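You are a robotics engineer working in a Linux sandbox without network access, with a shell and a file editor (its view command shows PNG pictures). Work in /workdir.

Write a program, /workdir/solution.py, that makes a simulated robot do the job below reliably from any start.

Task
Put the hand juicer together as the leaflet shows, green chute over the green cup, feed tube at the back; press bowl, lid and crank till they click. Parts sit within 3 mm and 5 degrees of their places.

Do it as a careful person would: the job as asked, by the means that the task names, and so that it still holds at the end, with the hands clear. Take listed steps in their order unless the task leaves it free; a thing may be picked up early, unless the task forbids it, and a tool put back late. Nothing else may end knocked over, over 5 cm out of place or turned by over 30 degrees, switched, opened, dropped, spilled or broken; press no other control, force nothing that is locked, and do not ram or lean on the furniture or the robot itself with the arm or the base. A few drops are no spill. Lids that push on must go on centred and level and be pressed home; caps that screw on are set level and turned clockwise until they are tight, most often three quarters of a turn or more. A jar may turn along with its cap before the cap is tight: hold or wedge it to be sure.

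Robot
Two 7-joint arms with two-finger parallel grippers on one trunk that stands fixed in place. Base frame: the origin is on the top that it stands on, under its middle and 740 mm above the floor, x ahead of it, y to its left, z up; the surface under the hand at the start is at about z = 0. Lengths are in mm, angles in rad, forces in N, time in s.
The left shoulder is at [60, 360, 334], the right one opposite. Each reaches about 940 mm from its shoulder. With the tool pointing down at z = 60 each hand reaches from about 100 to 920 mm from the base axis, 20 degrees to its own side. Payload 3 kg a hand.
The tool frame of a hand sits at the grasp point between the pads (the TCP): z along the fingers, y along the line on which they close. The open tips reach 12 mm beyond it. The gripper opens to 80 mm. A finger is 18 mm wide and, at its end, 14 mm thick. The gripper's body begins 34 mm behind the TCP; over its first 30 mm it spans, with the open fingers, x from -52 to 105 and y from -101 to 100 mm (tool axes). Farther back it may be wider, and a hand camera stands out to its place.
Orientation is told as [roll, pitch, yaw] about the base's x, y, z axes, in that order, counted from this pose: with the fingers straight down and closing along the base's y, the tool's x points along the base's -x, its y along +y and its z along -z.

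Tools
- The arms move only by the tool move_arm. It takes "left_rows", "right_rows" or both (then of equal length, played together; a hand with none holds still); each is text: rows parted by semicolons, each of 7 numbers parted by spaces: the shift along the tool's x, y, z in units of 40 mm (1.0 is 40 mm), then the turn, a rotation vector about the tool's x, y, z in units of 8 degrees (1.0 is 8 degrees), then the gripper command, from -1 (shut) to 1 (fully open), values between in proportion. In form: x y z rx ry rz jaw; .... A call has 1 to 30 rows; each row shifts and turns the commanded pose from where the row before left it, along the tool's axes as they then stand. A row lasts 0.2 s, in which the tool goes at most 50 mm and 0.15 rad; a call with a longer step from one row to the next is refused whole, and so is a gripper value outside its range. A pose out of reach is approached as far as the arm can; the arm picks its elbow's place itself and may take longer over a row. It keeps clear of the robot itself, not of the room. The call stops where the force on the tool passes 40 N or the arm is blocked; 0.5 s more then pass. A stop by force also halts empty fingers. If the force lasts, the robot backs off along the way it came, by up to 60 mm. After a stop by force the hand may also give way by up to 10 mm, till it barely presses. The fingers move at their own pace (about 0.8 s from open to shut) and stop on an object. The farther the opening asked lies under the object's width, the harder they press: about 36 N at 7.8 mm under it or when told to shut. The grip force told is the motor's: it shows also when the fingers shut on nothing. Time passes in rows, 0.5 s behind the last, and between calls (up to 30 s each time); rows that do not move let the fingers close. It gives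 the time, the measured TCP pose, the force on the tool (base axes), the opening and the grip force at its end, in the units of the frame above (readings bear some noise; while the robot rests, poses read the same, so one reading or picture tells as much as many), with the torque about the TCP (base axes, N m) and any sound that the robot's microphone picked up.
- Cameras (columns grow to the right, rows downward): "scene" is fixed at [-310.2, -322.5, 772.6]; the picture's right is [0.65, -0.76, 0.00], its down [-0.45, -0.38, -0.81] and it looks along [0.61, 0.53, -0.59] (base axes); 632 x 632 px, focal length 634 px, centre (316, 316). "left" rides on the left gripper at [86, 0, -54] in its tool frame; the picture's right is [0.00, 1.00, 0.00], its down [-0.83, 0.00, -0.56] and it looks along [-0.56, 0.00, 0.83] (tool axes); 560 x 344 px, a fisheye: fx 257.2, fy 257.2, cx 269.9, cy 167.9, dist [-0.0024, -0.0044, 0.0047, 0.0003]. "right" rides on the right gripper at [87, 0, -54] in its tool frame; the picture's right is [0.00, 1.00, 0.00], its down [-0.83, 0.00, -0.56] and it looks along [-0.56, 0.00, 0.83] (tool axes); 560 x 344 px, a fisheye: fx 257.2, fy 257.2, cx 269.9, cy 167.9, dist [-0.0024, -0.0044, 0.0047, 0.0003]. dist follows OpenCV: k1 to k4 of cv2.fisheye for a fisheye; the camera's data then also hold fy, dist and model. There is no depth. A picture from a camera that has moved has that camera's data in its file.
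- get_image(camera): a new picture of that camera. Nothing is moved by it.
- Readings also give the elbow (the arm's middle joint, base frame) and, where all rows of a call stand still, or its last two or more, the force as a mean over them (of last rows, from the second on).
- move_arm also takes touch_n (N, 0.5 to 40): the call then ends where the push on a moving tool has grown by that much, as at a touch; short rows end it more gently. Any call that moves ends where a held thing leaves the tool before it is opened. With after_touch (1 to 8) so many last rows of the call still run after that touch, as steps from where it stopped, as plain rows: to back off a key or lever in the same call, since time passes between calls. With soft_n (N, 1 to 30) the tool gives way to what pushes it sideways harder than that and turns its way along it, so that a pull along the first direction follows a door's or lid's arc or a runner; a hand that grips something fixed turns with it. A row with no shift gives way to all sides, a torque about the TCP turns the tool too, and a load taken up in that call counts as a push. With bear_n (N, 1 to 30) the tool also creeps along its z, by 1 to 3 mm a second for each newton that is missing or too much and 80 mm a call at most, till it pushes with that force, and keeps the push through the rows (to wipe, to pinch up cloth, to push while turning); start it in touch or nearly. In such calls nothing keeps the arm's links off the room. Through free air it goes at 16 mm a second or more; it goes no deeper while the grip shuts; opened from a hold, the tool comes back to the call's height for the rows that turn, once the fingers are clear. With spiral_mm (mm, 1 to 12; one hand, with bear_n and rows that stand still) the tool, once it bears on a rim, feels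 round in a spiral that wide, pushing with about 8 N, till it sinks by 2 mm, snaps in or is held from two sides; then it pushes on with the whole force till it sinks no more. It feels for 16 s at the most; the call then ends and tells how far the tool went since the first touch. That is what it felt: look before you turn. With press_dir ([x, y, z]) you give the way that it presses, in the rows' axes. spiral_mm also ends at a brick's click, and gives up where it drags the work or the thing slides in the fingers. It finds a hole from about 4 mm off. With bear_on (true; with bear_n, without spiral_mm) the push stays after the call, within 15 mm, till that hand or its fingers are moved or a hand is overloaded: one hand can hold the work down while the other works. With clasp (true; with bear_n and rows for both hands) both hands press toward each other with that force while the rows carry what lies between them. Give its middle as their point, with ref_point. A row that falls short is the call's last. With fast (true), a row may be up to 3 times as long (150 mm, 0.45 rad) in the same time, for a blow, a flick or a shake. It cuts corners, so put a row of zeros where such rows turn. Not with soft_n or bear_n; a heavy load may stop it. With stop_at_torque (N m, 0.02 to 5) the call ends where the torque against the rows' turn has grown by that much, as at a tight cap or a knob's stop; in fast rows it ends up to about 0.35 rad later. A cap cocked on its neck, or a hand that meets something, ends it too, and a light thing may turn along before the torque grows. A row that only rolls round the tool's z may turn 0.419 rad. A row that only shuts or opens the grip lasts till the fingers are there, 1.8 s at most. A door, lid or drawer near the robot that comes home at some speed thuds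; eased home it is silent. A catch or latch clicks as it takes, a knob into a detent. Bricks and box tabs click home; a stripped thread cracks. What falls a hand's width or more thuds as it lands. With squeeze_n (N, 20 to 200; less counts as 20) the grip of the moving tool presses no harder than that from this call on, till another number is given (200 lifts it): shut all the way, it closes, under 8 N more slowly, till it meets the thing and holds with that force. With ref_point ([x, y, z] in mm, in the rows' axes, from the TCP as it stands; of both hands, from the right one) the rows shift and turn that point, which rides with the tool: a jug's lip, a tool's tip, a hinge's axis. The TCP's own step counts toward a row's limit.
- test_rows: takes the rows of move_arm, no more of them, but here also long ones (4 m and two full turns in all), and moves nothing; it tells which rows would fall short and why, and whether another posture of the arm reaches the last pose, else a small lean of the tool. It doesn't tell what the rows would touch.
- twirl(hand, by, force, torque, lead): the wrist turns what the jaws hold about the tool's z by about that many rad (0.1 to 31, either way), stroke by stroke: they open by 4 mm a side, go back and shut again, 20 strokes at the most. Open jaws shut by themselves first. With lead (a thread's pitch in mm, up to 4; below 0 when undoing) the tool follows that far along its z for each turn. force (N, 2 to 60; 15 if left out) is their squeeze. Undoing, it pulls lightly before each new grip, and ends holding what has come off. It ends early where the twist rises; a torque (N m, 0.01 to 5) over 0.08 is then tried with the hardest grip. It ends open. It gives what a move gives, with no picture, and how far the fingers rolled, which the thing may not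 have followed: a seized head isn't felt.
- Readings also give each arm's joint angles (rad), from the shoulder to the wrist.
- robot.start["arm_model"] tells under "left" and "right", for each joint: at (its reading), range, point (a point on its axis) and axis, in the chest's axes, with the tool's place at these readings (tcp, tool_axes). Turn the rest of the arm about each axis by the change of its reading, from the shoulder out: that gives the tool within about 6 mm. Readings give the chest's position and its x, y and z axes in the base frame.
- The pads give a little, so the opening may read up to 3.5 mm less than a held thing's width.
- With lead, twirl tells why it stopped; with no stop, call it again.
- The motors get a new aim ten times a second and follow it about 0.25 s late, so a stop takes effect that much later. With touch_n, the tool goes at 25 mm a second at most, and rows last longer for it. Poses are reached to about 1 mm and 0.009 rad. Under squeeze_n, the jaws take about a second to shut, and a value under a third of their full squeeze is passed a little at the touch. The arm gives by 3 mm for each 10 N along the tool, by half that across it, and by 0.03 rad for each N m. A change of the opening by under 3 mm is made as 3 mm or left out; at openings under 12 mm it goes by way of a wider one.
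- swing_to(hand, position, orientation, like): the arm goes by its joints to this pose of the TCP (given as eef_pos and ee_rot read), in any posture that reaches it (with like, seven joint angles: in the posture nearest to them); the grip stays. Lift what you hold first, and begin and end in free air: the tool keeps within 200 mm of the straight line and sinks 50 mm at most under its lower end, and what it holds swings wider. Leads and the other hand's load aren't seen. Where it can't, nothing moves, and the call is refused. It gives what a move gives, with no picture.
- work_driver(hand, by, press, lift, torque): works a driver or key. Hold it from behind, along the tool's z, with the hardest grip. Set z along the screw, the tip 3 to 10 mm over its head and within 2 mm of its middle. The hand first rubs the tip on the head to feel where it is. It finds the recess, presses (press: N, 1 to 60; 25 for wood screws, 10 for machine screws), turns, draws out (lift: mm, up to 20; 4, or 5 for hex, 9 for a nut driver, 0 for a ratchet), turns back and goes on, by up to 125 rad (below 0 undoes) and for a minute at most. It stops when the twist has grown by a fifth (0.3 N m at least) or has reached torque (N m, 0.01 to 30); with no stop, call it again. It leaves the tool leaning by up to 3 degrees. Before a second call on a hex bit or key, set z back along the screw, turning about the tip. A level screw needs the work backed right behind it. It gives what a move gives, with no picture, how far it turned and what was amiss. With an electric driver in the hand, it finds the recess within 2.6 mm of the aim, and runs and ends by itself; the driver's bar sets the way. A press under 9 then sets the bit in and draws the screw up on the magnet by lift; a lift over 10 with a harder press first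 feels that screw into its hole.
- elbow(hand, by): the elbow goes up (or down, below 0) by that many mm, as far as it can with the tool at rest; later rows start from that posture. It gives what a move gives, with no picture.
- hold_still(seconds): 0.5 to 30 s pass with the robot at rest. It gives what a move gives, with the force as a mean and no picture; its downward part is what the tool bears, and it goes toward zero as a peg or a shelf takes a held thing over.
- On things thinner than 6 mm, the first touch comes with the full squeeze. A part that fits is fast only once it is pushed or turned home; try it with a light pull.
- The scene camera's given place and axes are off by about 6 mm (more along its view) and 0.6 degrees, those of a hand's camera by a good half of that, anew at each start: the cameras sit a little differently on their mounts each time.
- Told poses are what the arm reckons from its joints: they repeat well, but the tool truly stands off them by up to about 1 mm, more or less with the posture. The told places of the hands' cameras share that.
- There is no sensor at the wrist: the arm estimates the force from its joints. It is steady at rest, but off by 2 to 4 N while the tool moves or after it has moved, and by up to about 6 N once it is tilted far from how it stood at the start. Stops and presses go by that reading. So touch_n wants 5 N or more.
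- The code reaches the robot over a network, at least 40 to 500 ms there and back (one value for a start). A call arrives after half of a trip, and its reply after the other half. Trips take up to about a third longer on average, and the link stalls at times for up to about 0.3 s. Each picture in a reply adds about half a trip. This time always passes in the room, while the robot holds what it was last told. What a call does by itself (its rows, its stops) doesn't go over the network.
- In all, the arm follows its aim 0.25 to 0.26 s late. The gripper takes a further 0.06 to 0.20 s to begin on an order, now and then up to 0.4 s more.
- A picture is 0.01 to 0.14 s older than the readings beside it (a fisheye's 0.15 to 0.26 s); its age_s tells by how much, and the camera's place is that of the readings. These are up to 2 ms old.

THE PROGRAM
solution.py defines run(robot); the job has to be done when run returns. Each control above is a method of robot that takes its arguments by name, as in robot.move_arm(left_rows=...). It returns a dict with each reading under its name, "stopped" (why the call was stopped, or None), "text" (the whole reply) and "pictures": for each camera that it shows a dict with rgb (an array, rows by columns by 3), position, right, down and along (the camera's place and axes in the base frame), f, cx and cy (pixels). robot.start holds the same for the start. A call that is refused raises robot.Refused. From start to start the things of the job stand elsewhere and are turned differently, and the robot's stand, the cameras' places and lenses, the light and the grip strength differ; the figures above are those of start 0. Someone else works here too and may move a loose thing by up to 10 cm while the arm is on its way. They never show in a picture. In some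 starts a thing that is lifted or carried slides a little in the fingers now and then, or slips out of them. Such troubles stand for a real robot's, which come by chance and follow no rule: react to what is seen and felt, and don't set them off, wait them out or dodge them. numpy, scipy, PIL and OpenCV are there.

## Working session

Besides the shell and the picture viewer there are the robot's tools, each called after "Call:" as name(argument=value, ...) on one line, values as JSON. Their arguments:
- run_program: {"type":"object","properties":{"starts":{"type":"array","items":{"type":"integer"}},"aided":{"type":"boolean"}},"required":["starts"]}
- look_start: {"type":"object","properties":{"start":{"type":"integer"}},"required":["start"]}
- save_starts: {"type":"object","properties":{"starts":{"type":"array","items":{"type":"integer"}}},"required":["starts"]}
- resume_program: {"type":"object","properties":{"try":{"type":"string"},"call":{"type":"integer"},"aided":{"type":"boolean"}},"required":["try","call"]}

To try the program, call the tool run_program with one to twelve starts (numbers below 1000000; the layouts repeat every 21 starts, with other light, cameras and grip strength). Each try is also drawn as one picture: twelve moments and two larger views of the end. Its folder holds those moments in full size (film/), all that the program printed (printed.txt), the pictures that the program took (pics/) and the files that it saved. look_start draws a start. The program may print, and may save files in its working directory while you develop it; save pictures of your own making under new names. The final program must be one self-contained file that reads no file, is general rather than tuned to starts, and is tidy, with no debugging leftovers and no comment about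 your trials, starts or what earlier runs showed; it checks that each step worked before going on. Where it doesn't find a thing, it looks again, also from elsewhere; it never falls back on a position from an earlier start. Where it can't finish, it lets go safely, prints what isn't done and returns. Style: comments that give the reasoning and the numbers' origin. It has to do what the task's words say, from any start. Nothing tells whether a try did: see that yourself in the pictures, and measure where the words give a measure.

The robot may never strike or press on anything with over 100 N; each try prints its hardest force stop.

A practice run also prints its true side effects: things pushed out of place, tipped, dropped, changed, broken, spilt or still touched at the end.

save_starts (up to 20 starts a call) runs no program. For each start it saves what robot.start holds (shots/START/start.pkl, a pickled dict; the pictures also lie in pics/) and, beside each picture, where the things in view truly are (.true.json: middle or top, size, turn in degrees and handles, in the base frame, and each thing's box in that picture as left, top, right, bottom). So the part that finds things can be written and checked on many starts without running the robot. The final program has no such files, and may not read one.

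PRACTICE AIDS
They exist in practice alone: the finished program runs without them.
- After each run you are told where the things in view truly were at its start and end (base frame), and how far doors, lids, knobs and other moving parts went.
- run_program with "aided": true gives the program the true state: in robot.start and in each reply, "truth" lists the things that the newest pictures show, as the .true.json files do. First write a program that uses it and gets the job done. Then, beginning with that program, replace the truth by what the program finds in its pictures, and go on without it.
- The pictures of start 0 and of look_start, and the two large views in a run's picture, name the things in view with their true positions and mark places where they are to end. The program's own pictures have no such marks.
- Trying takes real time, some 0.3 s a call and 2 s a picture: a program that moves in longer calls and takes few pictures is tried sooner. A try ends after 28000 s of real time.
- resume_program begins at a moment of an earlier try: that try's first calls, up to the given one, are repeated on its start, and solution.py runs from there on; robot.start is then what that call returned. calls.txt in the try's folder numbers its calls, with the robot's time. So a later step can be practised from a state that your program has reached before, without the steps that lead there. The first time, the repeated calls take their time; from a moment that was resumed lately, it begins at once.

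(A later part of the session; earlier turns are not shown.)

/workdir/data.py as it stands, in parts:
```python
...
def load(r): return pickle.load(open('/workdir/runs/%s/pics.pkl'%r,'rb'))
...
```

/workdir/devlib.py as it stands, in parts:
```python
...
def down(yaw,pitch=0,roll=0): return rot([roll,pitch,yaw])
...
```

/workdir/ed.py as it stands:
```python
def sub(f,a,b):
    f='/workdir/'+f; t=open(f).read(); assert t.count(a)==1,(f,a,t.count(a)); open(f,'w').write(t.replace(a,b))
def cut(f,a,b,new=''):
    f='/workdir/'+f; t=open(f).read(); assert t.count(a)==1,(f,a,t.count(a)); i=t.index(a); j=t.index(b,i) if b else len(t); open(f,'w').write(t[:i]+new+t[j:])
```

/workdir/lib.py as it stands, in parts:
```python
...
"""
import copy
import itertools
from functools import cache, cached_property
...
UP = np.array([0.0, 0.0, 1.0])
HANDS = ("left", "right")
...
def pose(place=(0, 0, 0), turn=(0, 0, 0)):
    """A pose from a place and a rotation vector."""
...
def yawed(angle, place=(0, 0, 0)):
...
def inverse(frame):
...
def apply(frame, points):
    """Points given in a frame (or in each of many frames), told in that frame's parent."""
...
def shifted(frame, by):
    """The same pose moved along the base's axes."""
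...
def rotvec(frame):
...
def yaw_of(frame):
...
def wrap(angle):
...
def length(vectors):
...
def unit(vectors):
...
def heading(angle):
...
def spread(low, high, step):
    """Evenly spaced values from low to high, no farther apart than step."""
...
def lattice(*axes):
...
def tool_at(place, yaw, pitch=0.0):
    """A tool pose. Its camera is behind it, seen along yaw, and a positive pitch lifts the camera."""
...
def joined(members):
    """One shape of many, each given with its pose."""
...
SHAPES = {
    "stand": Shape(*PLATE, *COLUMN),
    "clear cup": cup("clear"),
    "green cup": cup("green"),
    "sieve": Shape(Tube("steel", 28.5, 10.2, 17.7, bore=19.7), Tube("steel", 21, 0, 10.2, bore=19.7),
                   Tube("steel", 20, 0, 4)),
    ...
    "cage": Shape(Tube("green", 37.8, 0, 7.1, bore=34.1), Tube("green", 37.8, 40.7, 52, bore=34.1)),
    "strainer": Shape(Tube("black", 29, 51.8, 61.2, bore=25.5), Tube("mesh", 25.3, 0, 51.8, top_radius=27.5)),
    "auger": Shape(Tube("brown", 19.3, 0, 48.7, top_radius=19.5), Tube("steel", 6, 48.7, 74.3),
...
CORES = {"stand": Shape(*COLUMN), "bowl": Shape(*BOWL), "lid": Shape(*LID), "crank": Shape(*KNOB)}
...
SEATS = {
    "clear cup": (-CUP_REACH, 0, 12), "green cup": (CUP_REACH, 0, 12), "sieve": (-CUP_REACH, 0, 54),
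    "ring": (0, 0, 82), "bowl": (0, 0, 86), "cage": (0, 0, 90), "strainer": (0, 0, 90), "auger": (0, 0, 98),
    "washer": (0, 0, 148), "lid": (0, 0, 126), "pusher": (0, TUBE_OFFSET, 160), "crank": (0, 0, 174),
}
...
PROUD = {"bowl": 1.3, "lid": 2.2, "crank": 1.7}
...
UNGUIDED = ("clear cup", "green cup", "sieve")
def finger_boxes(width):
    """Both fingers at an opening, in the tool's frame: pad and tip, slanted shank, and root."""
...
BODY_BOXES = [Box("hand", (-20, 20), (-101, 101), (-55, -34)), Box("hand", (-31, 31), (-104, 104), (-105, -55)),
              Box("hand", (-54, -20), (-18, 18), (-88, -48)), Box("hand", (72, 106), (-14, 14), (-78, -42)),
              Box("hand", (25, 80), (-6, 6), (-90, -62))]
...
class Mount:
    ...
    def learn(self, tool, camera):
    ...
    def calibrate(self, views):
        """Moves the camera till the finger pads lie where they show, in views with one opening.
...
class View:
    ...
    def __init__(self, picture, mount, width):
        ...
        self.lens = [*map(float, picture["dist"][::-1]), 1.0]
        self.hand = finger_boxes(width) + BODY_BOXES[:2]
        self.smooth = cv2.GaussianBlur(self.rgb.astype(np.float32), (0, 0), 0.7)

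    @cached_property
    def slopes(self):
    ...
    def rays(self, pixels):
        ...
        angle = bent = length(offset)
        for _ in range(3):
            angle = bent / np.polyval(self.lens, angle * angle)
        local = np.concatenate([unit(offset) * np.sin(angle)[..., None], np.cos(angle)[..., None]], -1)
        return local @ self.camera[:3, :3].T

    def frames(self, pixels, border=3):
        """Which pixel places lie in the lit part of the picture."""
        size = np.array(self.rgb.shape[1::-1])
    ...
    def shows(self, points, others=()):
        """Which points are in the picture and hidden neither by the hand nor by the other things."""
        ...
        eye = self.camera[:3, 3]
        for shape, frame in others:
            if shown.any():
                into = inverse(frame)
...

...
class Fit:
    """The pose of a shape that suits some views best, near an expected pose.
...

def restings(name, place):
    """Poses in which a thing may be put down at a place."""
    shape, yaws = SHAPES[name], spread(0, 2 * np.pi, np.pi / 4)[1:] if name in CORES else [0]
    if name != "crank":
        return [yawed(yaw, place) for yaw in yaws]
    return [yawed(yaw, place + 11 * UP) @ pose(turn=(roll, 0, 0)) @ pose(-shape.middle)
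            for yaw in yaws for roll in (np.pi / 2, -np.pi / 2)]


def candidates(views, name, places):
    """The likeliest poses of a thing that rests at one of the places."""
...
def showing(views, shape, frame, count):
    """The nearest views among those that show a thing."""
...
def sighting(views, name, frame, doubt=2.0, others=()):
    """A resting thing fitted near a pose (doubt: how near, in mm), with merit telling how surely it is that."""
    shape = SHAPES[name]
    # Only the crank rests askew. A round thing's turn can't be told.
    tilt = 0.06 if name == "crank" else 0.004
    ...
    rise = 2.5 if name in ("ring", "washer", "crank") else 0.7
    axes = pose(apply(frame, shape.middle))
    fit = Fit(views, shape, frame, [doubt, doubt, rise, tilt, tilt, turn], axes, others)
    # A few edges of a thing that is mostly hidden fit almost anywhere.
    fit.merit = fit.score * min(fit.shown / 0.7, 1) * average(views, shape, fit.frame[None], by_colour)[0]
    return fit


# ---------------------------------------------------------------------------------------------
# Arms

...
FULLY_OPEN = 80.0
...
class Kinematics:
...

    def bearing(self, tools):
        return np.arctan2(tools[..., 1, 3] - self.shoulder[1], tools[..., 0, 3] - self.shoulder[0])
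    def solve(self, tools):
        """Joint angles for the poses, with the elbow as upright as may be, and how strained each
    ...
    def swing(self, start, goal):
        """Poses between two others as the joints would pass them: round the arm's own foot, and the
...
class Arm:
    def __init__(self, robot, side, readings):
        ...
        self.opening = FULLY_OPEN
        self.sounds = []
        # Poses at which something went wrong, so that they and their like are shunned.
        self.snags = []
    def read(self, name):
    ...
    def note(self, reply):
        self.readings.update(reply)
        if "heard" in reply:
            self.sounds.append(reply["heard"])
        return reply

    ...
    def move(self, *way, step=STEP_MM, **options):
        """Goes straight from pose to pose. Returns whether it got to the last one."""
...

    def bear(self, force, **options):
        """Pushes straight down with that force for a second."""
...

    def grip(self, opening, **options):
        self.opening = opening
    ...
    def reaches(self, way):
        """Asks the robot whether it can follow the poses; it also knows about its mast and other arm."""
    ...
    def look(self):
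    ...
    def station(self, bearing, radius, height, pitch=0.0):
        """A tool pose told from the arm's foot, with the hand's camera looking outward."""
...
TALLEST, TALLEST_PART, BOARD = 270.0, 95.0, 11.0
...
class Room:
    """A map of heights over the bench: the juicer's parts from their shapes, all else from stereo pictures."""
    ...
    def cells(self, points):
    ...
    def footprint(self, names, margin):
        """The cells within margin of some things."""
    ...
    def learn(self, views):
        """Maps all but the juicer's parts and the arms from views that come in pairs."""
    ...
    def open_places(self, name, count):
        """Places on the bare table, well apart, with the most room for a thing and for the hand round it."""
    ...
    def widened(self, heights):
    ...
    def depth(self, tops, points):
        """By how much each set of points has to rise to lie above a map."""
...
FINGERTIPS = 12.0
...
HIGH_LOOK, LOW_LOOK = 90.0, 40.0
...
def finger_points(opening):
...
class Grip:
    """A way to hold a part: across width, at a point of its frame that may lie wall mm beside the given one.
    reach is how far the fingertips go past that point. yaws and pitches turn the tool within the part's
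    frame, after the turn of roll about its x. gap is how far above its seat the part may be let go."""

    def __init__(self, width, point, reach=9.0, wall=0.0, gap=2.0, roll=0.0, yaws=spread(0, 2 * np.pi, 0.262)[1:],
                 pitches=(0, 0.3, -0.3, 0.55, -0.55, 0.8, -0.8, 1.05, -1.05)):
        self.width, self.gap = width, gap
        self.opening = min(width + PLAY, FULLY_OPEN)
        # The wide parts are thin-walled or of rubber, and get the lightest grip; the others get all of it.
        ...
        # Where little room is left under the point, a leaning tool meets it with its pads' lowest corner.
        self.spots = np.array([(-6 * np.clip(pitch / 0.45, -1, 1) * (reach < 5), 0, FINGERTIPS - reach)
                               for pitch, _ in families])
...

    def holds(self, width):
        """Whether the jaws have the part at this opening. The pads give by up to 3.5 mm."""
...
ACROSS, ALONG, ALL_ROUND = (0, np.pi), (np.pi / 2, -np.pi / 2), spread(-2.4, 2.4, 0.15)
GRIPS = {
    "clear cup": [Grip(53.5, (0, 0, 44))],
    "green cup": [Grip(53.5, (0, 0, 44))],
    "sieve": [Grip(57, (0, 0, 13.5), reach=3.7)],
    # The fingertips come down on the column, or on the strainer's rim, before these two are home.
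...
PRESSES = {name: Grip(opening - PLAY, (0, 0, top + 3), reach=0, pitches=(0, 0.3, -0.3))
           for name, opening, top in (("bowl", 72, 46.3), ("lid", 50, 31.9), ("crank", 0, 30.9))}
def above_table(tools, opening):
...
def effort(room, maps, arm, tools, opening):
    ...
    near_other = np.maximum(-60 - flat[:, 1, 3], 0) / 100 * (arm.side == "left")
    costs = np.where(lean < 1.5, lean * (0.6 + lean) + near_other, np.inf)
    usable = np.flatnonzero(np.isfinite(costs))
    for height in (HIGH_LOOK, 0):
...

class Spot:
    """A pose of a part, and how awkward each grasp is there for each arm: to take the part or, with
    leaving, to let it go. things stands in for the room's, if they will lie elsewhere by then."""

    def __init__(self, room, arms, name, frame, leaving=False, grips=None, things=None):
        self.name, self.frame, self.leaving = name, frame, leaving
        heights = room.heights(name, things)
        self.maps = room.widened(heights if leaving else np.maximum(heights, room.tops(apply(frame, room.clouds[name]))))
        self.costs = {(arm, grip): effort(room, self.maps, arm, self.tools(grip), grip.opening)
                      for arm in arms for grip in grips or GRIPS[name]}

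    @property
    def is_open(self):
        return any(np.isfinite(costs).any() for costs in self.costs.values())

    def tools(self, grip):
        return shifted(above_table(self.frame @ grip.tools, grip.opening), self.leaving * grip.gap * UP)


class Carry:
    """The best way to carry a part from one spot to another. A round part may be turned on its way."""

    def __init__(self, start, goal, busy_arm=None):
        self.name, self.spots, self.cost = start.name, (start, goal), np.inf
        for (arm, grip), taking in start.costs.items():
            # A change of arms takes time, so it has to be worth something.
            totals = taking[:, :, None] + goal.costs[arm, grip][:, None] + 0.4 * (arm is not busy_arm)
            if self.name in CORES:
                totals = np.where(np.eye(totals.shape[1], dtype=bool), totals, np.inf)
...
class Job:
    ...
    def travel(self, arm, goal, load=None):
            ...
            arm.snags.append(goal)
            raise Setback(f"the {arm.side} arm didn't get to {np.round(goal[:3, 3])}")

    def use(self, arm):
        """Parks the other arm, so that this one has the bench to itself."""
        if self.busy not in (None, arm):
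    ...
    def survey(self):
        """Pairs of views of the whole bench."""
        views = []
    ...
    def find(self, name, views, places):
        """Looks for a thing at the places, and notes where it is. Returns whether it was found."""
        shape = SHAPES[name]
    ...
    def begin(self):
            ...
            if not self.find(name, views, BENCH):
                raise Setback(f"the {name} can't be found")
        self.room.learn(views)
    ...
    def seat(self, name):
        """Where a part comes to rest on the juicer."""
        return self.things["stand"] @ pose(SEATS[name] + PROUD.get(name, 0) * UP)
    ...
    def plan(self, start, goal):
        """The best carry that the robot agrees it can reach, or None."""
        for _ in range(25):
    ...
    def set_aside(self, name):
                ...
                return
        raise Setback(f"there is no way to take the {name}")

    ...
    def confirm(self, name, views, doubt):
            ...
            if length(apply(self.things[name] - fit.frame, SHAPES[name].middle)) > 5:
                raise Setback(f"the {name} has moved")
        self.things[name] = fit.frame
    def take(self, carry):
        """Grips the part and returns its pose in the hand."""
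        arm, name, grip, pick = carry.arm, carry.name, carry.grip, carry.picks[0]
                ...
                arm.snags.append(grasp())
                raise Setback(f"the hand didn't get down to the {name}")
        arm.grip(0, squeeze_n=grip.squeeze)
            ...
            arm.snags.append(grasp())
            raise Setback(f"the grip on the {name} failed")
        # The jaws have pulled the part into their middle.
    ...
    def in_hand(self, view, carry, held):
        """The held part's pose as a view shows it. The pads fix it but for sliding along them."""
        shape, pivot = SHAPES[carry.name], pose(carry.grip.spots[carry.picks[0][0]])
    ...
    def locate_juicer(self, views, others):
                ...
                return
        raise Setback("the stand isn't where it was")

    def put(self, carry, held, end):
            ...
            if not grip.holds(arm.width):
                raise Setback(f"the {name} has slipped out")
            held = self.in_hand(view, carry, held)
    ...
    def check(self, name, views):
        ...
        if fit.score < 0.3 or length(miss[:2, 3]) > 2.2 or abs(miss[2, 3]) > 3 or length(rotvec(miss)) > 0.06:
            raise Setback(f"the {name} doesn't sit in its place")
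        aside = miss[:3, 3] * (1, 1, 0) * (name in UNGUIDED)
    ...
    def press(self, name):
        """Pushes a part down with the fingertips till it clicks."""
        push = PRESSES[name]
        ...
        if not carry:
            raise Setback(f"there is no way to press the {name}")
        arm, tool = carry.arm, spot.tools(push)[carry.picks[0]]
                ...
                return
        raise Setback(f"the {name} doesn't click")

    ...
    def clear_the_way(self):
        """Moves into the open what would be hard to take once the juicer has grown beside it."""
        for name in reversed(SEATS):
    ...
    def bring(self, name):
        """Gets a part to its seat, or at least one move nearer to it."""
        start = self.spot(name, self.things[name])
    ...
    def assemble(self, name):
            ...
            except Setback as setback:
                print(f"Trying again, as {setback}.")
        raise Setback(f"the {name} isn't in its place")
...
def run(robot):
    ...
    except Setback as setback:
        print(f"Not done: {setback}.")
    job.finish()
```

```bash
cd /workdir && cp -r src tmp/src_019 && python3 - <<'E'
from ed import *
# ---- models / finding: the crank's flat rest
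sub('src/e_find.py','''def restings(name, place):
    """Poses in which a thing may be put down at a place."""
    shape, yaws = SHAPES[name], spread(0, 2 * np.pi, np.pi / 4)[1:] if name in CORES else [0]
    if name != "crank":
        return [yawed(yaw, place) for yaw in yaws]
    return [yawed(yaw, place + 11 * UP) @ pose(turn=(roll, 0, 0)) @ pose(-shape.middle)
            for yaw in yaws for roll in (np.pi / 2, -np.pi / 2)]
''','''def flat_crank(place, yaw, side):
    """The crank lying on one side (1 or -1) with its middle over a place on the table."""
    # Its knob is 3.7 mm stouter than its hub, which slopes the arm by 0.048 rad.
    frame = yawed(yaw, 7.3 * UP) @ pose(turn=(0, -0.048, 0)) @ pose(turn=(side * np.pi / 2, 0, 0))
    return shifted(frame, (place - apply(frame, SHAPES["crank"].middle)) * (1, 1, 0))


def restings(name, place):
    """Poses in which a thing may be put down at a place."""
    yaws = spread(0, 2 * np.pi, np.pi / 4)[1:] if name in CORES else [0]
    if name == "crank":
        return [flat_crank(place, yaw, side) for yaw in yaws for side in (1, -1)]
    return [yawed(yaw, place) for yaw in yaws]
''')
sub('src/e_find.py','''    axes = pose(apply(frame, shape.middle))
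    fit = Fit(views, shape, frame, [doubt, doubt, rise, tilt, tilt, turn], axes, others)
''','''    axes = pose(apply(frame, shape.middle))
    fit = Fit(views, shape, frame, [doubt, doubt, rise, tilt, tilt, turn], axes, others)
    if name == "crank" and abs(fit.frame[2, 1]) > 0.95:
        # A picture from above hardly shows the arm's slope, but on the bare table that is known.
        middle = apply(fit.frame, shape.middle)
        frame = flat_crank(middle, np.arctan2(fit.frame[1, 0], fit.frame[0, 0]), np.sign(fit.frame[2, 1]))
        flat = Fit(views, shape, frame, [2, 2, 0.7, 0.004, 0.004, 0.02], pose(middle), others)
        fit = flat if flat.score > fit.score - 0.05 else fit
''')
# ---- views know the load
sub('src/d_view.py','''        self.hand = finger_boxes(width) + BODY_BOXES[:2]
''','''        self.hand = finger_boxes(width) + BODY_BOXES[:2]
        # The shape and pose of what the hand holds, once they are known.
        self.load = []
''')
sub('src/d_view.py','''        for shape, frame in others:
            if shown.any():''','''        for shape, frame in [*others, *self.load]:
            if shown.any():''')
# ---- arm
cut('src/f_arm.py','    def bear(self, force','    def grip(self, opening')
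sub('src/f_arm.py','''        self.sounds = []
''','''        self.clicked = False
''')
sub('src/f_arm.py','''        if "heard" in reply:
            self.sounds.append(reply["heard"])
''','''        self.clicked |= any(word in reply.get("heard", "") for word in ("snap", "click"))
''')
sub('src/f_arm.py','''    def bearing(self, tools):''','''    def distance(self, point):
        return length((point - self.shoulder)[:2])

    def bearing(self, tools):''')
# ---- grips
sub('src/h_plan.py','''    frame, after the turn of roll about its x. gap is how far above its seat the part may be let go."""

    def __init__(self, width, point, reach=9.0, wall=0.0, gap=2.0, roll=0.0, yaws=spread(0, 2 * np.pi, 0.262)[1:],
                 pitches=(0, 0.3, -0.3, 0.55, -0.55, 0.8, -0.8, 1.05, -1.05)):
        self.width, self.gap = width, gap
''','''    frame, after the turn of roll about its x. gap is how far above its seat the part may be let go, and
    cost what speaks against this grip where another would do."""

    def __init__(self, width, point, reach=9.0, wall=0.0, gap=2.0, cost=0.0, roll=0.0,
                 yaws=spread(0, 2 * np.pi, 0.262)[1:], pitches=(0, 0.3, -0.3, 0.55, -0.55, 0.8, -0.8, 1.05, -1.05)):
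        self.width, self.gap, self.cost = width, gap, cost
''')
cut('src/h_plan.py','        self.spots = np.array([(-6','    def holds(','''        spots = [(-6 * np.clip(pitch / 0.45, -1, 1) * (reach < 5), 0, FINGERTIPS - reach) for pitch, _ in families]
        # In the tool's frame: the gripped point, with z along the gripped cylinder and y across the jaws.
        self.pivots = [pose(spot) @ inverse(tool_at((0, 0, 0), 0, pitch)) for (pitch, _), spot in zip(families, spots)]
        self.tools = np.array([[pose(point, (roll, 0, 0)) @ yawed(yaw) @ pose((0, side, 0)) @ inverse(pivot)
                                for yaw in yaws] for (_, side), pivot in zip(families, self.pivots)])

''')
sub('src/h_plan.py','''GRIPS = {
    "clear cup": [Grip(53.5, (0, 0, 44))],
    "green cup": [Grip(53.5, (0, 0, 44))],
''','''# Held by its very rim, a cup leaves the hand more room above the column.
CUP_GRIPS = [Grip(53.5, (0, 0, 44)), Grip(53.8, (0, 0, 48), reach=3.7, cost=1)]
GRIPS = {
    "stand": [Grip(22, (0, 0, 91), reach=6)],
    "clear cup": CUP_GRIPS,
    "green cup": CUP_GRIPS,
''')
sub('src/h_plan.py','''    costs = np.where(lean < 1.5, lean * (0.6 + lean) + near_other, np.inf)
''','''    # A camera that looks out level can't judge how far off things are.
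    low_camera = 8 * np.maximum(np.arccos(-flat[:, 2, :3] @ unit(np.array([-0.56, 0, 0.83]))) - 1.15, 0)
    costs = np.where(lean < 1.5, lean * (0.6 + lean) + near_other + low_camera, np.inf)
''')
cut('src/h_plan.py','class Spot:','class Carry:','''class Spot:
    """A pose of a part, and how awkward each grasp is there for each arm: to take the part or, with
    leaving, to let it go. things stands in for the room's, if they will lie elsewhere by then."""

    def __init__(self, room, arms, name, frame, leaving=False, grips=None, things=None):
        self.name, self.frame, self.leaving = name, frame, leaving
        self.is_seat = self.is_held = False
        heights, cloud = room.heights(name, things), apply(frame, room.clouds[name])
        self.maps = room.widened(heights if leaving else np.maximum(heights, room.tops(cloud)))
        # How high above its place the part has to start, to be clear of what it goes onto or into.
        self.entry = room.depth(self.maps[1], cloud)
        self.costs = {(arm, grip): effort(room, self.maps, arm, self.tools(grip), grip.opening)
                      for arm in arms for grip in grips or GRIPS[name]}

    @property
    def cost(self):
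        return min(costs.min() for costs in self.costs.values())

    def tools(self, grip):
        return shifted(above_table(self.frame @ grip.tools, grip.opening), self.leaving * grip.gap * UP)


''')
sub('src/h_plan.py','''        for (arm, grip), taking in start.costs.items():
            # A change of arms takes time, so it has to be worth something.
            totals = taking[:, :, None] + goal.costs[arm, grip][:, None] + 0.4 * (arm is not busy_arm)
''','''        for arm, grip in (key for key in start.costs if key in goal.costs):
            # A change of arms takes time, so it has to be worth something.
            extra = grip.cost + 0.4 * (arm is not busy_arm)
            totals = start.costs[arm, grip][:, :, None] + goal.costs[arm, grip][:, None] + extra
''')
open('src/h_plan.py','a').write('''@@''')
t=open('src/h_plan.py').read().replace('\n\n@@','\n').replace('@@','')
t=t.rstrip()+'''

    def holding(self):
        """The start as it is once the part has been taken: only this grasp is left."""
        spot = copy.copy(self.spots[0])
        costs = np.full(self.grip.tools.shape[:2], np.inf)
        costs[self.picks[0]] = 0
        spot.costs, spot.is_held = {(self.arm, self.grip): costs}, True
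        return spot


'''
open('src/h_plan.py','w').write(t)
E
cat > src/i_job.py <<'E'
# ---------------------------------------------------------------------------------------------
# The job

# Where each arm waits, and from where it looks over the bench: bearing, radius, height and pitch.
# The right arm has a wall at its side, so it waits straight ahead.
PARKING = {"left": (1.9, 450, 460), "right": (-0.1, 400, 460)}
LOOKOUTS = {"left": [(0.85, 400, 320, 0.7), (0.15, 450, 320, 0.5), (-0.45, 450, 320, 0.6), (-1.0, 400, 320, 0.7)],
            "right": [(0.35, 430, 320, 0.55), (0.7, 620, 320, 0.45), (1.15, 620, 320, 0.6), (0.95, 400, 320, 0.7)]}
BENCH = lattice(spread(-20, 660, 4), spread(-330, 770, 4), [0])
# Things that can't be mistaken come first, since the place of each one is barred to the rest.
SEARCH_ORDER = ["stand", "lid", "bowl", "cage", "strainer", "auger", "green cup", "pusher", "ring", "washer",
                "crank", "clear cup", "sieve"]
# True sightings have a merit of 0.2 and more from the lookouts, and of 0.35 and more from close by.
LEAST_MERIT, SURE_MERIT = 0.15, 0.3
# A shape that is truly there scores 0.5 and more; clutter gives up to 0.35.
SURE_SCORE = 0.42
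# Someone else may move a thing by up to 100 mm.
MOVED = 130.0
# A carry that costs more than this is cramped or strained enough to be worth a regrasp.
AWKWARD = 6.0
# The force reading is off by up to 4 N on the move.
TOUCH = 6.0
# Where a part that doesn't go in is tried next. The tightest fit, the crank's, catches from 1.5 mm off.
FEELING = np.vstack([np.zeros((2, 3)), 2.2 * heading(np.arange(6) * np.pi / 3),
                     3.8 * heading((np.arange(6) + 0.5) * np.pi / 3)])
ATTEMPTS = 8


class Setback(Exception):
    """A step went wrong, and has to be planned anew."""


class Job:
    def __init__(self, robot):
        readings = dict(robot.start)
        self.arms = [Arm(robot, side, readings) for side in HANDS]
        self.room = Room([arm.kinematics.shoulder * (1, 1, 0) for arm in self.arms])
        self.things = self.room.things
        # The poses, in the stand's frame, of the parts that are on it.
        self.seated = {}
        # Things that aren't where they were last seen, and things that have been looked for in vain alarm.
        self.lost, self.trusted = set(), set()
        self.busy = None

    # -- Getting about ----------------------------------------------------------------------------

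    def route(self, arm, goal, load=None):
        """Poses that lead up and round to above a goal. load is a held part's name and pose in the hand."""
        carried = finger_points(arm.opening)
        if load:
            carried = np.vstack([carried, apply(load[1], self.room.clouds[load[0]][::4])])
        # A loose part may have been moved to anywhere, so the hand stays above all of them.
        tops = np.maximum(self.room.widened(self.room.heights(without=load and load[0]))[-1], TALLEST_PART) + 12

        def rise(tools):
            hull = arm.kinematics.hull(arm.kinematics.solve(tools)[0])
            return self.room.depth(tops, np.hstack([apply(tools, carried), hull]))

        ends = np.array([arm.aim, goal])
        way = arm.kinematics.swing(*shifted(ends, rise(ends)[:, None] * UP))
        # The swing's bulge would carry the hand toward the leaflets and the wall.
        way[:, 0, 3] = np.minimum(way[:, 0, 3], max(*ends[:, 0, 3], 460))
        way[:, 2, 3] = ndimage.maximum_filter1d(way[:, 2, 3] + rise(way), 7)
        return [*way[:-1:3], way[-1]]

    def travel(self, arm, goal, load=None):
        if not arm.move(*self.route(arm, goal, load), goal):
            arm.snags.append(goal)
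            raise Setback(f"the {arm.side} arm didn't get to {np.round(goal[:3, 3])}")

    def use(self, arm):
        """Parks the other arm, so that this one has the bench to itself."""
        if self.busy not in (None, arm):
            self.travel(self.busy, self.busy.station(*PARKING[self.busy.side]))
        self.busy = arm

    # -- Finding the parts ------------------------------------------------------------------------

    def survey(self):
        """Pairs of views of the whole bench."""
        views = []
        for arm in self.arms:
            self.use(arm)
            arm.opening = FULLY_OPEN
            own = []
            for lookout in LOOKOUTS[arm.side]:
                # The pair is 56 mm apart, which gives depths to about 6 mm.
                self.travel(arm, arm.station(*lookout) @ pose((0, -28, 0)))
                own.append(arm.look())
                arm.move(arm.aim @ pose((0, 56, 0)))
                own.append(arm.look())
            arm.mount.calibrate(own)
            views += own
        return views

    def look_at(self, point, height):
        """Two views of a point, from about that high above it and to both sides."""
        arm = min(self.arms, key=lambda arm: abs(arm.kinematics.distance(point) - 520) + 130 * (arm is not self.busy))
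        self.use(arm)
        arm.opening = FULLY_OPEN
        bearing, distance = arm.kinematics.bearing(pose(point)), arm.kinematics.distance(point)
        # Where the hand can't stand back from the point, it tips its camera toward it instead.
        radius = np.clip(distance - 40, 380, 720)
        pitch = np.clip(0.3 + (radius + 40 - distance) / (height + 80), 0, 0.9)
        views = []
        for side in (-70, 70):
            arm.move(*self.route(arm, arm.station(bearing + side / radius, radius, point[2] + height, pitch)))
            views.append(arm.look())
        return views

    def middle(self, name):
        return apply(self.things[name], SHAPES[name].middle)

    def near(self, name, radius):
        return BENCH[length(BENCH[:, :2] - self.middle(name)[:2]) < radius]

    def others(self, *names):
        return [(SHAPES[other], frame) for other, frame in self.things.items() if other not in {*names, *self.lost}]

    def find(self, name, views, places):
        """Looks for a thing at the places, and notes where it is. Returns whether it was found."""
        if name == "stand" and name in self.things:
            return self.locate_juicer(views, places)
        if name == "washer" and "ring" in self.things and name not in self.things:
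            # Other kits have white rings too; this one lies on the board with the orange ring.
            places = places[length(places - self.things["ring"][:3, 3]) < 200]
        taken = self.room.footprint(self.things.keys() - {name, *self.lost}, 6)
        frames = list(candidates(views[::2] if len(views) > 8 else views, name, places[~taken[self.room.cells(places)]]))
        if name in self.things:
            frames.append(self.things[name])
        fits = [sighting(nearest, name, frame, others=self.others(name))
                for frame in frames if (nearest := showing(views, SHAPES[name], frame, 6))]
        best = max(fits, key=lambda fit: fit.merit, default=None)
        if best is None or best.merit < LEAST_MERIT:
            return False
        self.things[name] = best.frame
        return True

    def locate_juicer(self, views, places, hiding=()):
        """Fits the stand with all that is on it: where it was, since it slides a little whenever a part is
        guided onto it, and failing that at the places. Returns whether it was found."""
        members = {"stand": np.eye(4)} | self.seated
        juicer = joined([(SHAPES[name], frame) for name, frame in members.items()])
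        yaw = yaw_of(self.things["stand"])

        def fit_near(frame, doubt):
            # The stand looks much the same turned half round, but it won't have been turned so far.
            level = yawed(yaw + wrap(2 * (yaw_of(frame) - yaw)) / 2, frame[:3, 3] * (1, 1, 0))
            # Its height and tilt are left a little free, to take up the camera's errors.
            return Fit(views, juicer, level, [doubt, doubt, 0.7, 0.003, 0.003, doubt / 130], others=hiding)

        fit = fit_near(self.things["stand"], 2)
        if fit.score < SURE_SCORE + 0.08:
            fits = [fit, *(fit_near(frame, 6) for frame in [self.things["stand"], *candidates(views, "stand", places)])]
            fit = max(fits, key=lambda fit: fit.score * min(fit.shown / 0.4, 1))
        # A glimpse shows that it is still there, but is a poorer measure than the earlier pictures.
        if fit.score > SURE_SCORE and fit.shown > 0.3:
            self.things.update({name: fit.frame @ frame for name, frame in members.items()})
        return fit.score > SURE_SCORE

    def begin(self):
        for arm in self.arms:
            # The hands start close to the back wall, where they have no room to turn.
            x, _, z = arm.aim[:3, 3]
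            arm.move(shifted(arm.aim, (min(500 - x, 0), 0, 380 - z)))
        self.busy = self.arms[1]
        views = self.survey()
        for name in SEARCH_ORDER:
            self.find(name, views, BENCH) or self.comb(name)
        self.room.learn(views)

    def comb(self, name):
        """Looks for a thing all over the bench, from other places than the lookouts."""
        for point in lattice((400, 200), (100, 350, -150, 600), [0]):
            if self.find(name, self.look_at(point, 260), BENCH[length(BENCH - point) < 300]):
                return
        raise Setback(f"the {name} can't be found")

    def recover(self):
        """Finds what is lost: from close by if that does, else from farther off."""
        for name in sorted(self.lost, key=SEARCH_ORDER.index):
            last = self.middle(name)
            if not self.find(name, self.look_at(last * (1, 1, 0), 260), self.near(name, 1.3 * MOVED)):
                self.find(name, self.survey(), BENCH) or self.comb(name)
            self.lost.remove(name)
            if length(self.middle(name) - last) < 6:
                self.trusted.add(name)

    def confirm(self, name, views, doubt):
        """Makes sure that a thing lies where it is thought to, and refines that pose."""
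        fit = sighting(views, name, self.things[name], doubt, self.others(name))
        if fit.merit < SURE_MERIT:
            if not self.find(name, views, self.near(name, MOVED)):
                self.lost.add(name)
                raise Setback(f"the {name} isn't where it was")
            if length(self.middle(name) - apply(fit.frame, SHAPES[name].middle)) > 5:
                raise Setback(f"the {name} has moved")
        self.things[name] = fit.frame

    def mind_neighbours(self, name, view):
        """Makes sure that the things round about are still there: else one may be in the hand's way."""
        for other in SEARCH_ORDER[1:]:
            if other in {name, *self.seated, *self.trusted} or length(self.middle(other) - view.tool[:3, 3]) > 280:
                continue
            if view.shows(apply(self.things[other], SHAPES[other].points[::8]), self.others(other)).mean() > 0.9:
                if sighting([view], other, self.things[other], 3, self.others(other)).merit < 0.7 * LEAST_MERIT:
                    self.lost.add(other)
                    raise Setback(f"the {other} isn't where it was")

    # -- Planning ---------------------------------------------------------------------------------

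    def seat(self, name, stand=None):
        """Where a part comes to rest on the juicer."""
        return (self.things["stand"] if stand is None else stand) @ pose(SEATS[name] + PROUD.get(name, 0) * UP)

    def by_then(self, name, stand=None):
        """Where the things will be when a part's turn has come."""
        earlier = {other: self.seat(other, stand) for other in itertools.takewhile(name.__ne__, SEATS)}
        return self.things | earlier | ({} if stand is None else {"stand": stand})

    def spot(self, name, frame, **options):
        return Spot(self.room, self.arms, name, frame, **options)

    def seat_spot(self, name, stand=None):
        # The crank's other grips would leave a finger under its arm.
        spot = self.spot(name, self.seat(name, stand), leaving=True, things=self.by_then(name, stand),
                         grips=GRIPS[name][:1] if name == "crank" else None)
        spot.is_seat = True
        return spot

    def plan(self, start, goal):
        """The best carry that the robot agrees it can reach, or None."""
        for _ in range(25):
            carry = Carry(start, goal, self.busy)
            if carry.cost == np.inf:
                break
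            self.use(carry.arm)
            for spot, pick in zip(carry.spots, carry.picks):
                tool = spot.tools(carry.grip)[pick]
                way = carry.arm.kinematics.swing(carry.arm.aim, shifted(tool, HIGH_LOOK * UP))
                way[:, 2, 3] = np.maximum(way[:, 2, 3], way[-1, 2, 3])
                if not (spot.is_held or carry.arm.reaches([*way[:-1:8], way[-1], tool])):
                    spot.costs[carry.arm, carry.grip][pick] = np.inf
                    break
            else:
                return carry
        return None

    def set_aside(self, name, limit=np.inf):
        """Moves a part into the open, to where it can be taken in a way that suits its seat, if both
        carries together cost less than limit. Returns whether it did."""
        start, seat = self.spot(name, self.things[name]), self.seat_spot(name)
        choices = []
        for place in self.room.open_places(name, 4) if start.cost + seat.cost < limit else ():
            for frame in restings(name, place):
                onward = Carry(self.spot(name, frame, things=self.by_then(name)), seat).cost
                if onward < limit:
                    stop = self.spot(name, frame, leaving=True)
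                    choices.append((Carry(start, stop).cost + onward, stop))
            if any(cost < AWKWARD + 1 for cost, _ in choices):
                break
        for cost, stop in sorted(choices, key=lambda choice: choice[0])[:4]:
            if cost < limit and (carry := self.plan(start, stop)):
                self.carry_out(carry)
                self.confirm(name, [carry.arm.look()], 4)
                return True
        return False

    def make_room(self):
        """Shifts the stand away from an arm's foot, if the hands can't get at the cups' places there.
        It stays within the 50 mm and 30 degrees by which a thing may end out of place."""
        def hardship(stand):
            return max(self.seat_spot(name, stand).cost for name in UNGUIDED)

        stand = self.things["stand"]
        if self.seated or hardship(stand) < AWKWARD:
            return
        nearest = min(self.arms, key=lambda arm: arm.kinematics.distance(stand[:3, 3]))
        tops = self.room.widened(self.room.heights(without="stand"))[1]
        goals = [shifted(stand @ yawed(turn), 42 * heading(nearest.kinematics.bearing(stand) + aside))
                 for turn in spread(-0.42, 0.42, 0.14) for aside in spread(-0.8, 0.8, 0.4)]
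        goal = min([stand] + [goal for goal in goals if self.room.depth(tops, apply(goal, self.room.clouds["stand"])) < 1],
                   key=hardship)
        if goal is not stand and (carry := self.plan(self.spot("stand", stand), self.spot("stand", goal, leaving=True))):
            arm, held = carry.arm, self.take(carry)
            tool = goal @ inverse(held)
            arm.move(shifted(arm.aim, 4 * UP), shifted(tool, 4 * UP), tool, step=3)
            self.let_go(carry, held)
            self.confirm("stand", [arm.look()], 3)

    # -- Taking and putting -----------------------------------------------------------------------

    def take(self, carry):
        """Grips the part and returns its pose in the hand."""
        arm, name, grip, pick = carry.arm, carry.name, carry.grip, carry.picks[0]

        def grasp(height=0.0):
            return shifted(above_table(self.things[name] @ grip.tools[pick], grip.opening), height * UP)

        arm.opening = grip.opening
        self.travel(arm, grasp(HIGH_LOOK))
        views = []
        for height, lower, doubt in ((HIGH_LOOK, LOW_LOOK, 3), (LOW_LOOK, 0, 1.5)):
            views.append(arm.look())
            self.confirm(name, views, doubt)
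            if height == HIGH_LOOK:
                self.mind_neighbours(name, views[0])
            arm.move(grasp(height), grasp(lower), touch_n=TOUCH)
            miss = (arm.tool - grasp(lower))[:3, 3]
            if length(miss[:2]) > 4 or miss[2] > 2.2:
                arm.snags.append(grasp())
                raise Setback(f"the hand didn't get down to the {name}")
        arm.grip(0, squeeze_n=grip.squeeze)
        if not grip.holds(arm.width):
            arm.grip(grip.opening)
            arm.snags.append(grasp())
            raise Setback(f"the grip on the {name} failed")
        # The jaws have pulled the part into their middle.
        held = inverse(arm.tool) @ self.things[name]
        return shifted(held, (0, -apply(held, (grip.tools[pick] @ grip.pivots[pick[0]])[:3, 3])[1], 0))

    def in_hand(self, view, carry, held):
        """The held part's pose as a view shows it. The pads fix it but for sliding along them."""
        shape, pivot = SHAPES[carry.name], carry.grip.pivots[carry.picks[0][0]]
        # The jaws drag the bowl and the lid round a little as they shut. A round part's turn can't be told.
        turns = {"bowl": (0.03, 0.05), "lid": (0.03, 0.05), "crank": (0.01, 0.05)}.get(carry.name, (0.004, 0.004))
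        firm, slid = (Fit([view], shape, held, sigmas, pivot, carried=True)
                      for sigmas in ([0.7, 0.3, 0.6, 0.002, 0.01, turns[0]], [4, 0.3, 4, 0.002, 0.12, turns[1]]))
        held = slid.frame if slid.score > firm.score + 0.08 else firm.frame
        view.load = [(shape, view.tool @ held)]
        return held

    def let_go(self, carry, held):
        self.things[carry.name] = carry.arm.tool @ held
        carry.arm.grip(carry.grip.opening)
        carry.arm.move(shifted(carry.arm.aim, 70 * UP))

    def put(self, carry, held):
        """Lowers the held part to the carry's goal, and lets go once it is down."""
        arm, name, grip, spot = carry.arm, carry.name, carry.grip, carry.spots[1]
        spin = 0 if name in CORES else yaw_of(inverse(spot.frame) @ spot.tools(grip)[carry.picks[1]] @ held)

        def tool(height, aside=0.0):
            goal = (self.seat(name) if spot.is_seat else spot.frame) @ yawed(spin)
            return above_table(shifted(goal @ inverse(held), height * UP + aside), arm.width)

        self.travel(arm, tool(spot.entry + 14), (name, held))
        for aside in FEELING if spot.is_seat else FEELING[:1]:
            view = arm.look()
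            if not grip.holds(arm.width):
                raise Setback(f"the {name} has slipped out")
            held = self.in_hand(view, carry, held)
            if spot.is_seat and not self.locate_juicer([view], self.near("stand", MOVED)):
                self.lost.add("stand")
                raise Setback("the stand isn't where it was")
            if spot.is_seat and length((self.seat(name) - spot.frame)[:3, 3]) > 10:
                if not (onward := self.plan(carry.holding(), self.seat_spot(name))):
                    raise Setback("the stand has moved")
                return self.put(onward, held)
            # A stop takes 0.25 s, so the stretch where the part may meet a rim is gone at 10 mm a second.
            low = max(spot.entry - 8, -1.5)
            if arm.move(tool(spot.entry + 8, aside), tool(low, aside), step=2, touch_n=TOUCH) and low > -1.5:
                arm.move(tool(-1.5, aside), touch_n=TOUCH)
            left_to_go = (arm.tool - tool(0))[2, 3]
            if left_to_go < grip.gap + 1:
                return self.let_go(carry, held)
            arm.move(shifted(arm.aim, (spot.entry + 12 - left_to_go) * UP))
        arm.snags.append(tool(0))
        raise Setback(f"the {name} doesn't go down into its place")

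    def put_down(self, carry, held):
        """Frees the hand after a failed carry: the part goes back, or else to an open place."""
        arm, name = carry.arm, carry.name
        frames = [self.things[name], *(frame for place in self.room.open_places(name, 3) for frame in restings(name, place))]
        for frame in frames:
            arm.grip(0)
            if not carry.grip.holds(arm.width):
                break
            spot = self.spot(name, frame, leaving=True)
            if (spot.entry < 12 or frame is frames[0]) and (back := self.plan(carry.holding(), spot)):
                with contextlib.suppress(Setback):
                    return self.put(back, held)
        else:
            arm.move(shifted(arm.aim, -arm.aim[2, 3] * UP), touch_n=TOUCH)
        self.let_go(carry, held)
        self.lost.add(name)

    def carry_out(self, carry):
        held = self.take(carry)
        try:
            self.put(carry, held)
        except Setback:
            self.put_down(carry, held)
            raise

    def sits(self, name, views):
        """Whether pictures show a part in its place on the juicer."""
        shape = SHAPES[name]
        if not self.locate_juicer(views, self.near("stand", MOVED), [(shape, self.things[name])]):
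            return False
        seat, turn = self.seat(name), 0.05 if name in CORES else 1e-4
        # A guided part can hardly be off to the side, but it may be stuck too high.
        doubts = [3, 3, 0.7, 0.005, 0.005, turn] if name in UNGUIDED else [0.8, 0.8, 4, 0.02, 0.02, turn]
        fit = Fit(views, shape, seat, doubts, others=self.others(name))
        if fit.score < SURE_SCORE:
            return False
        self.things[name] = fit.frame
        miss = inverse(seat) @ fit.frame
        if length(miss[:2, 3]) > 2.2 or abs(miss[2, 3]) > 3 or length(rotvec(miss)) > 0.06:
            return False
        aside = miss[:3, 3] * (1, 1, 0) * (name in UNGUIDED)
        self.seated[name] = yawed(yaw_of(miss), SEATS[name] + aside + PROUD.get(name, 0) * UP)
        return True

    def press(self, name):
        """Pushes a part down with the fingertips till it clicks."""
        push = PRESSES[name]
        spot = self.spot(name, self.things[name], grips=[push])
        if not (carry := self.plan(spot, spot)):
            raise Setback(f"there is no way to press the {name}")
        arm, pick = carry.arm, carry.picks[0]
        arm.opening = push.opening
        self.travel(arm, shifted(spot.tools(push)[pick], 25 * UP))
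        if not self.locate_juicer([arm.look()], self.near("stand", MOVED)):
            self.lost.add("stand")
        if self.lost or length((self.things[name] - spot.frame)[:3, 3]) > 10:
            raise Setback("the stand isn't where it was")
        tool = self.things[name] @ push.tools[pick]
        # These clips take about 20 N. At 3 mm for each 10 N, the arm's give is part of the way.
        for force in (26, 36):
            arm.move(shifted(tool, 6 * UP))
            arm.move(shifted(tool, -20 * UP), touch_n=force, step=1.5)
            arm.move(shifted(tool, 8 * UP))
            if any(arm.clicked for arm in self.arms):
                self.seated[name][2, 3] = SEATS[name][2]
                return
        raise Setback(f"the {name} doesn't click")

    # -- The leaflet's steps ----------------------------------------------------------------------

    def clear_the_way(self):
        """Moves into the open what would be hard to take once the juicer has grown beside it."""
        self.make_room()
        for name in reversed(SEATS):
            direct = Carry(self.spot(name, self.things[name], things=self.by_then(name)), self.seat_spot(name)).cost
            if direct > AWKWARD:
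                self.set_aside(name, direct - 1)

    def bring(self, name):
        """Gets a part to its seat, or at least one move nearer to it."""
        start, seat = self.spot(name, self.things[name]), self.seat_spot(name)
        if carry := self.plan(start, seat):
            for arm in self.arms:
                arm.clicked = False
            self.carry_out(carry)
            if not (self.sits(name, [carry.arm.look()]) or self.sits(name, self.look_at(self.middle(name), 130))):
                raise Setback(f"the {name} doesn't sit in its place")
            return
        if seat.cost == np.inf:
            self.make_room()
        # Either the part needs another grasp, or a loose neighbour is in the way.
        loose = [other for other in SEATS if other != name and other not in self.seated]
        target = (start if start.cost == np.inf else seat).frame[:3, 3]
        loose.sort(key=lambda other: length(apply(self.things[other], SHAPES[other].points) - target).min())
        if not any(map(self.set_aside, [name, *loose[:2]])):
            raise Setback(f"there is no way to take the {name}")

    def assemble(self, name):
        while name not in self.seated:
            self.bring(name)
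        if name in PRESSES:
            self.press(name)

    def persist(self, step, *arguments):
        for _ in range(ATTEMPTS):
            try:
                self.recover()
                return step(*arguments)
            except Setback as setback:
                print(f"Trying again, as {setback}.")
                last = setback
        raise last

    def work(self):
        for name in SEATS:
            if name not in self.seated:
                self.persist(self.assemble, name)

    def finish(self):
        self.travel(self.busy, self.busy.station(*PARKING[self.busy.side]))


def run(robot):
    job = Job(robot)
    try:
        job.begin()
        job.persist(job.clear_the_way)
        job.work()
    except Setback as setback:
        print(f"Not done: {setback}.")
    job.finish()
E
python3 - <<'E'
from ed import *
sub('src/a_head.py','import copy\n','import contextlib\nimport copy\n')
sub('src/i_job.py','''        while name not in self.seated:
            self.bring(name)
        if name in PRESSES:
''','''        for _ in range(3):
            if name not in self.seated:
                self.bring(name)
        if name not in self.seated:
            raise Setback(f"the {name} can't be brought to its place")
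        if name in PRESSES:
''')
E
python3 build.py; python3 -c "
import lib,numpy as np,importlib.util,sys,glob
t=''.join(open(f).read() for f in sorted(glob.glob('tmp/src_019/*.py'))); old={}; exec(t,old)
for n in old['GRIPS']:
    print(n,[np.abs(a.tools-b.tools).max() for a,b in zip(old['GRIPS'][n],lib.GRIPS[n])])
"
```

```text
clear cup [np.float64(7.105427357601002e-15)]
green cup [np.float64(7.105427357601002e-15)]
sieve [np.float64(7.105427357601002e-15)]
ring [np.float64(3.552713678800501e-15)]
washer [np.float64(3.552713678800501e-15)]
bowl [np.float64(7.105427357601002e-15)]
cage [np.float64(7.105427357601002e-15)]
strainer [np.float64(1.4210854715202004e-14)]
auger [np.float64(8.881784197001252e-16)]
lid [np.float64(7.105427357601002e-15)]
pusher [np.float64(7.105427357601002e-15)]
crank [np.float64(7.105427357601002e-15), np.float64(3.552713678800501e-15), np.float64(8.881784197001252e-16), np.float64(8.881784197001252e-16)]
```

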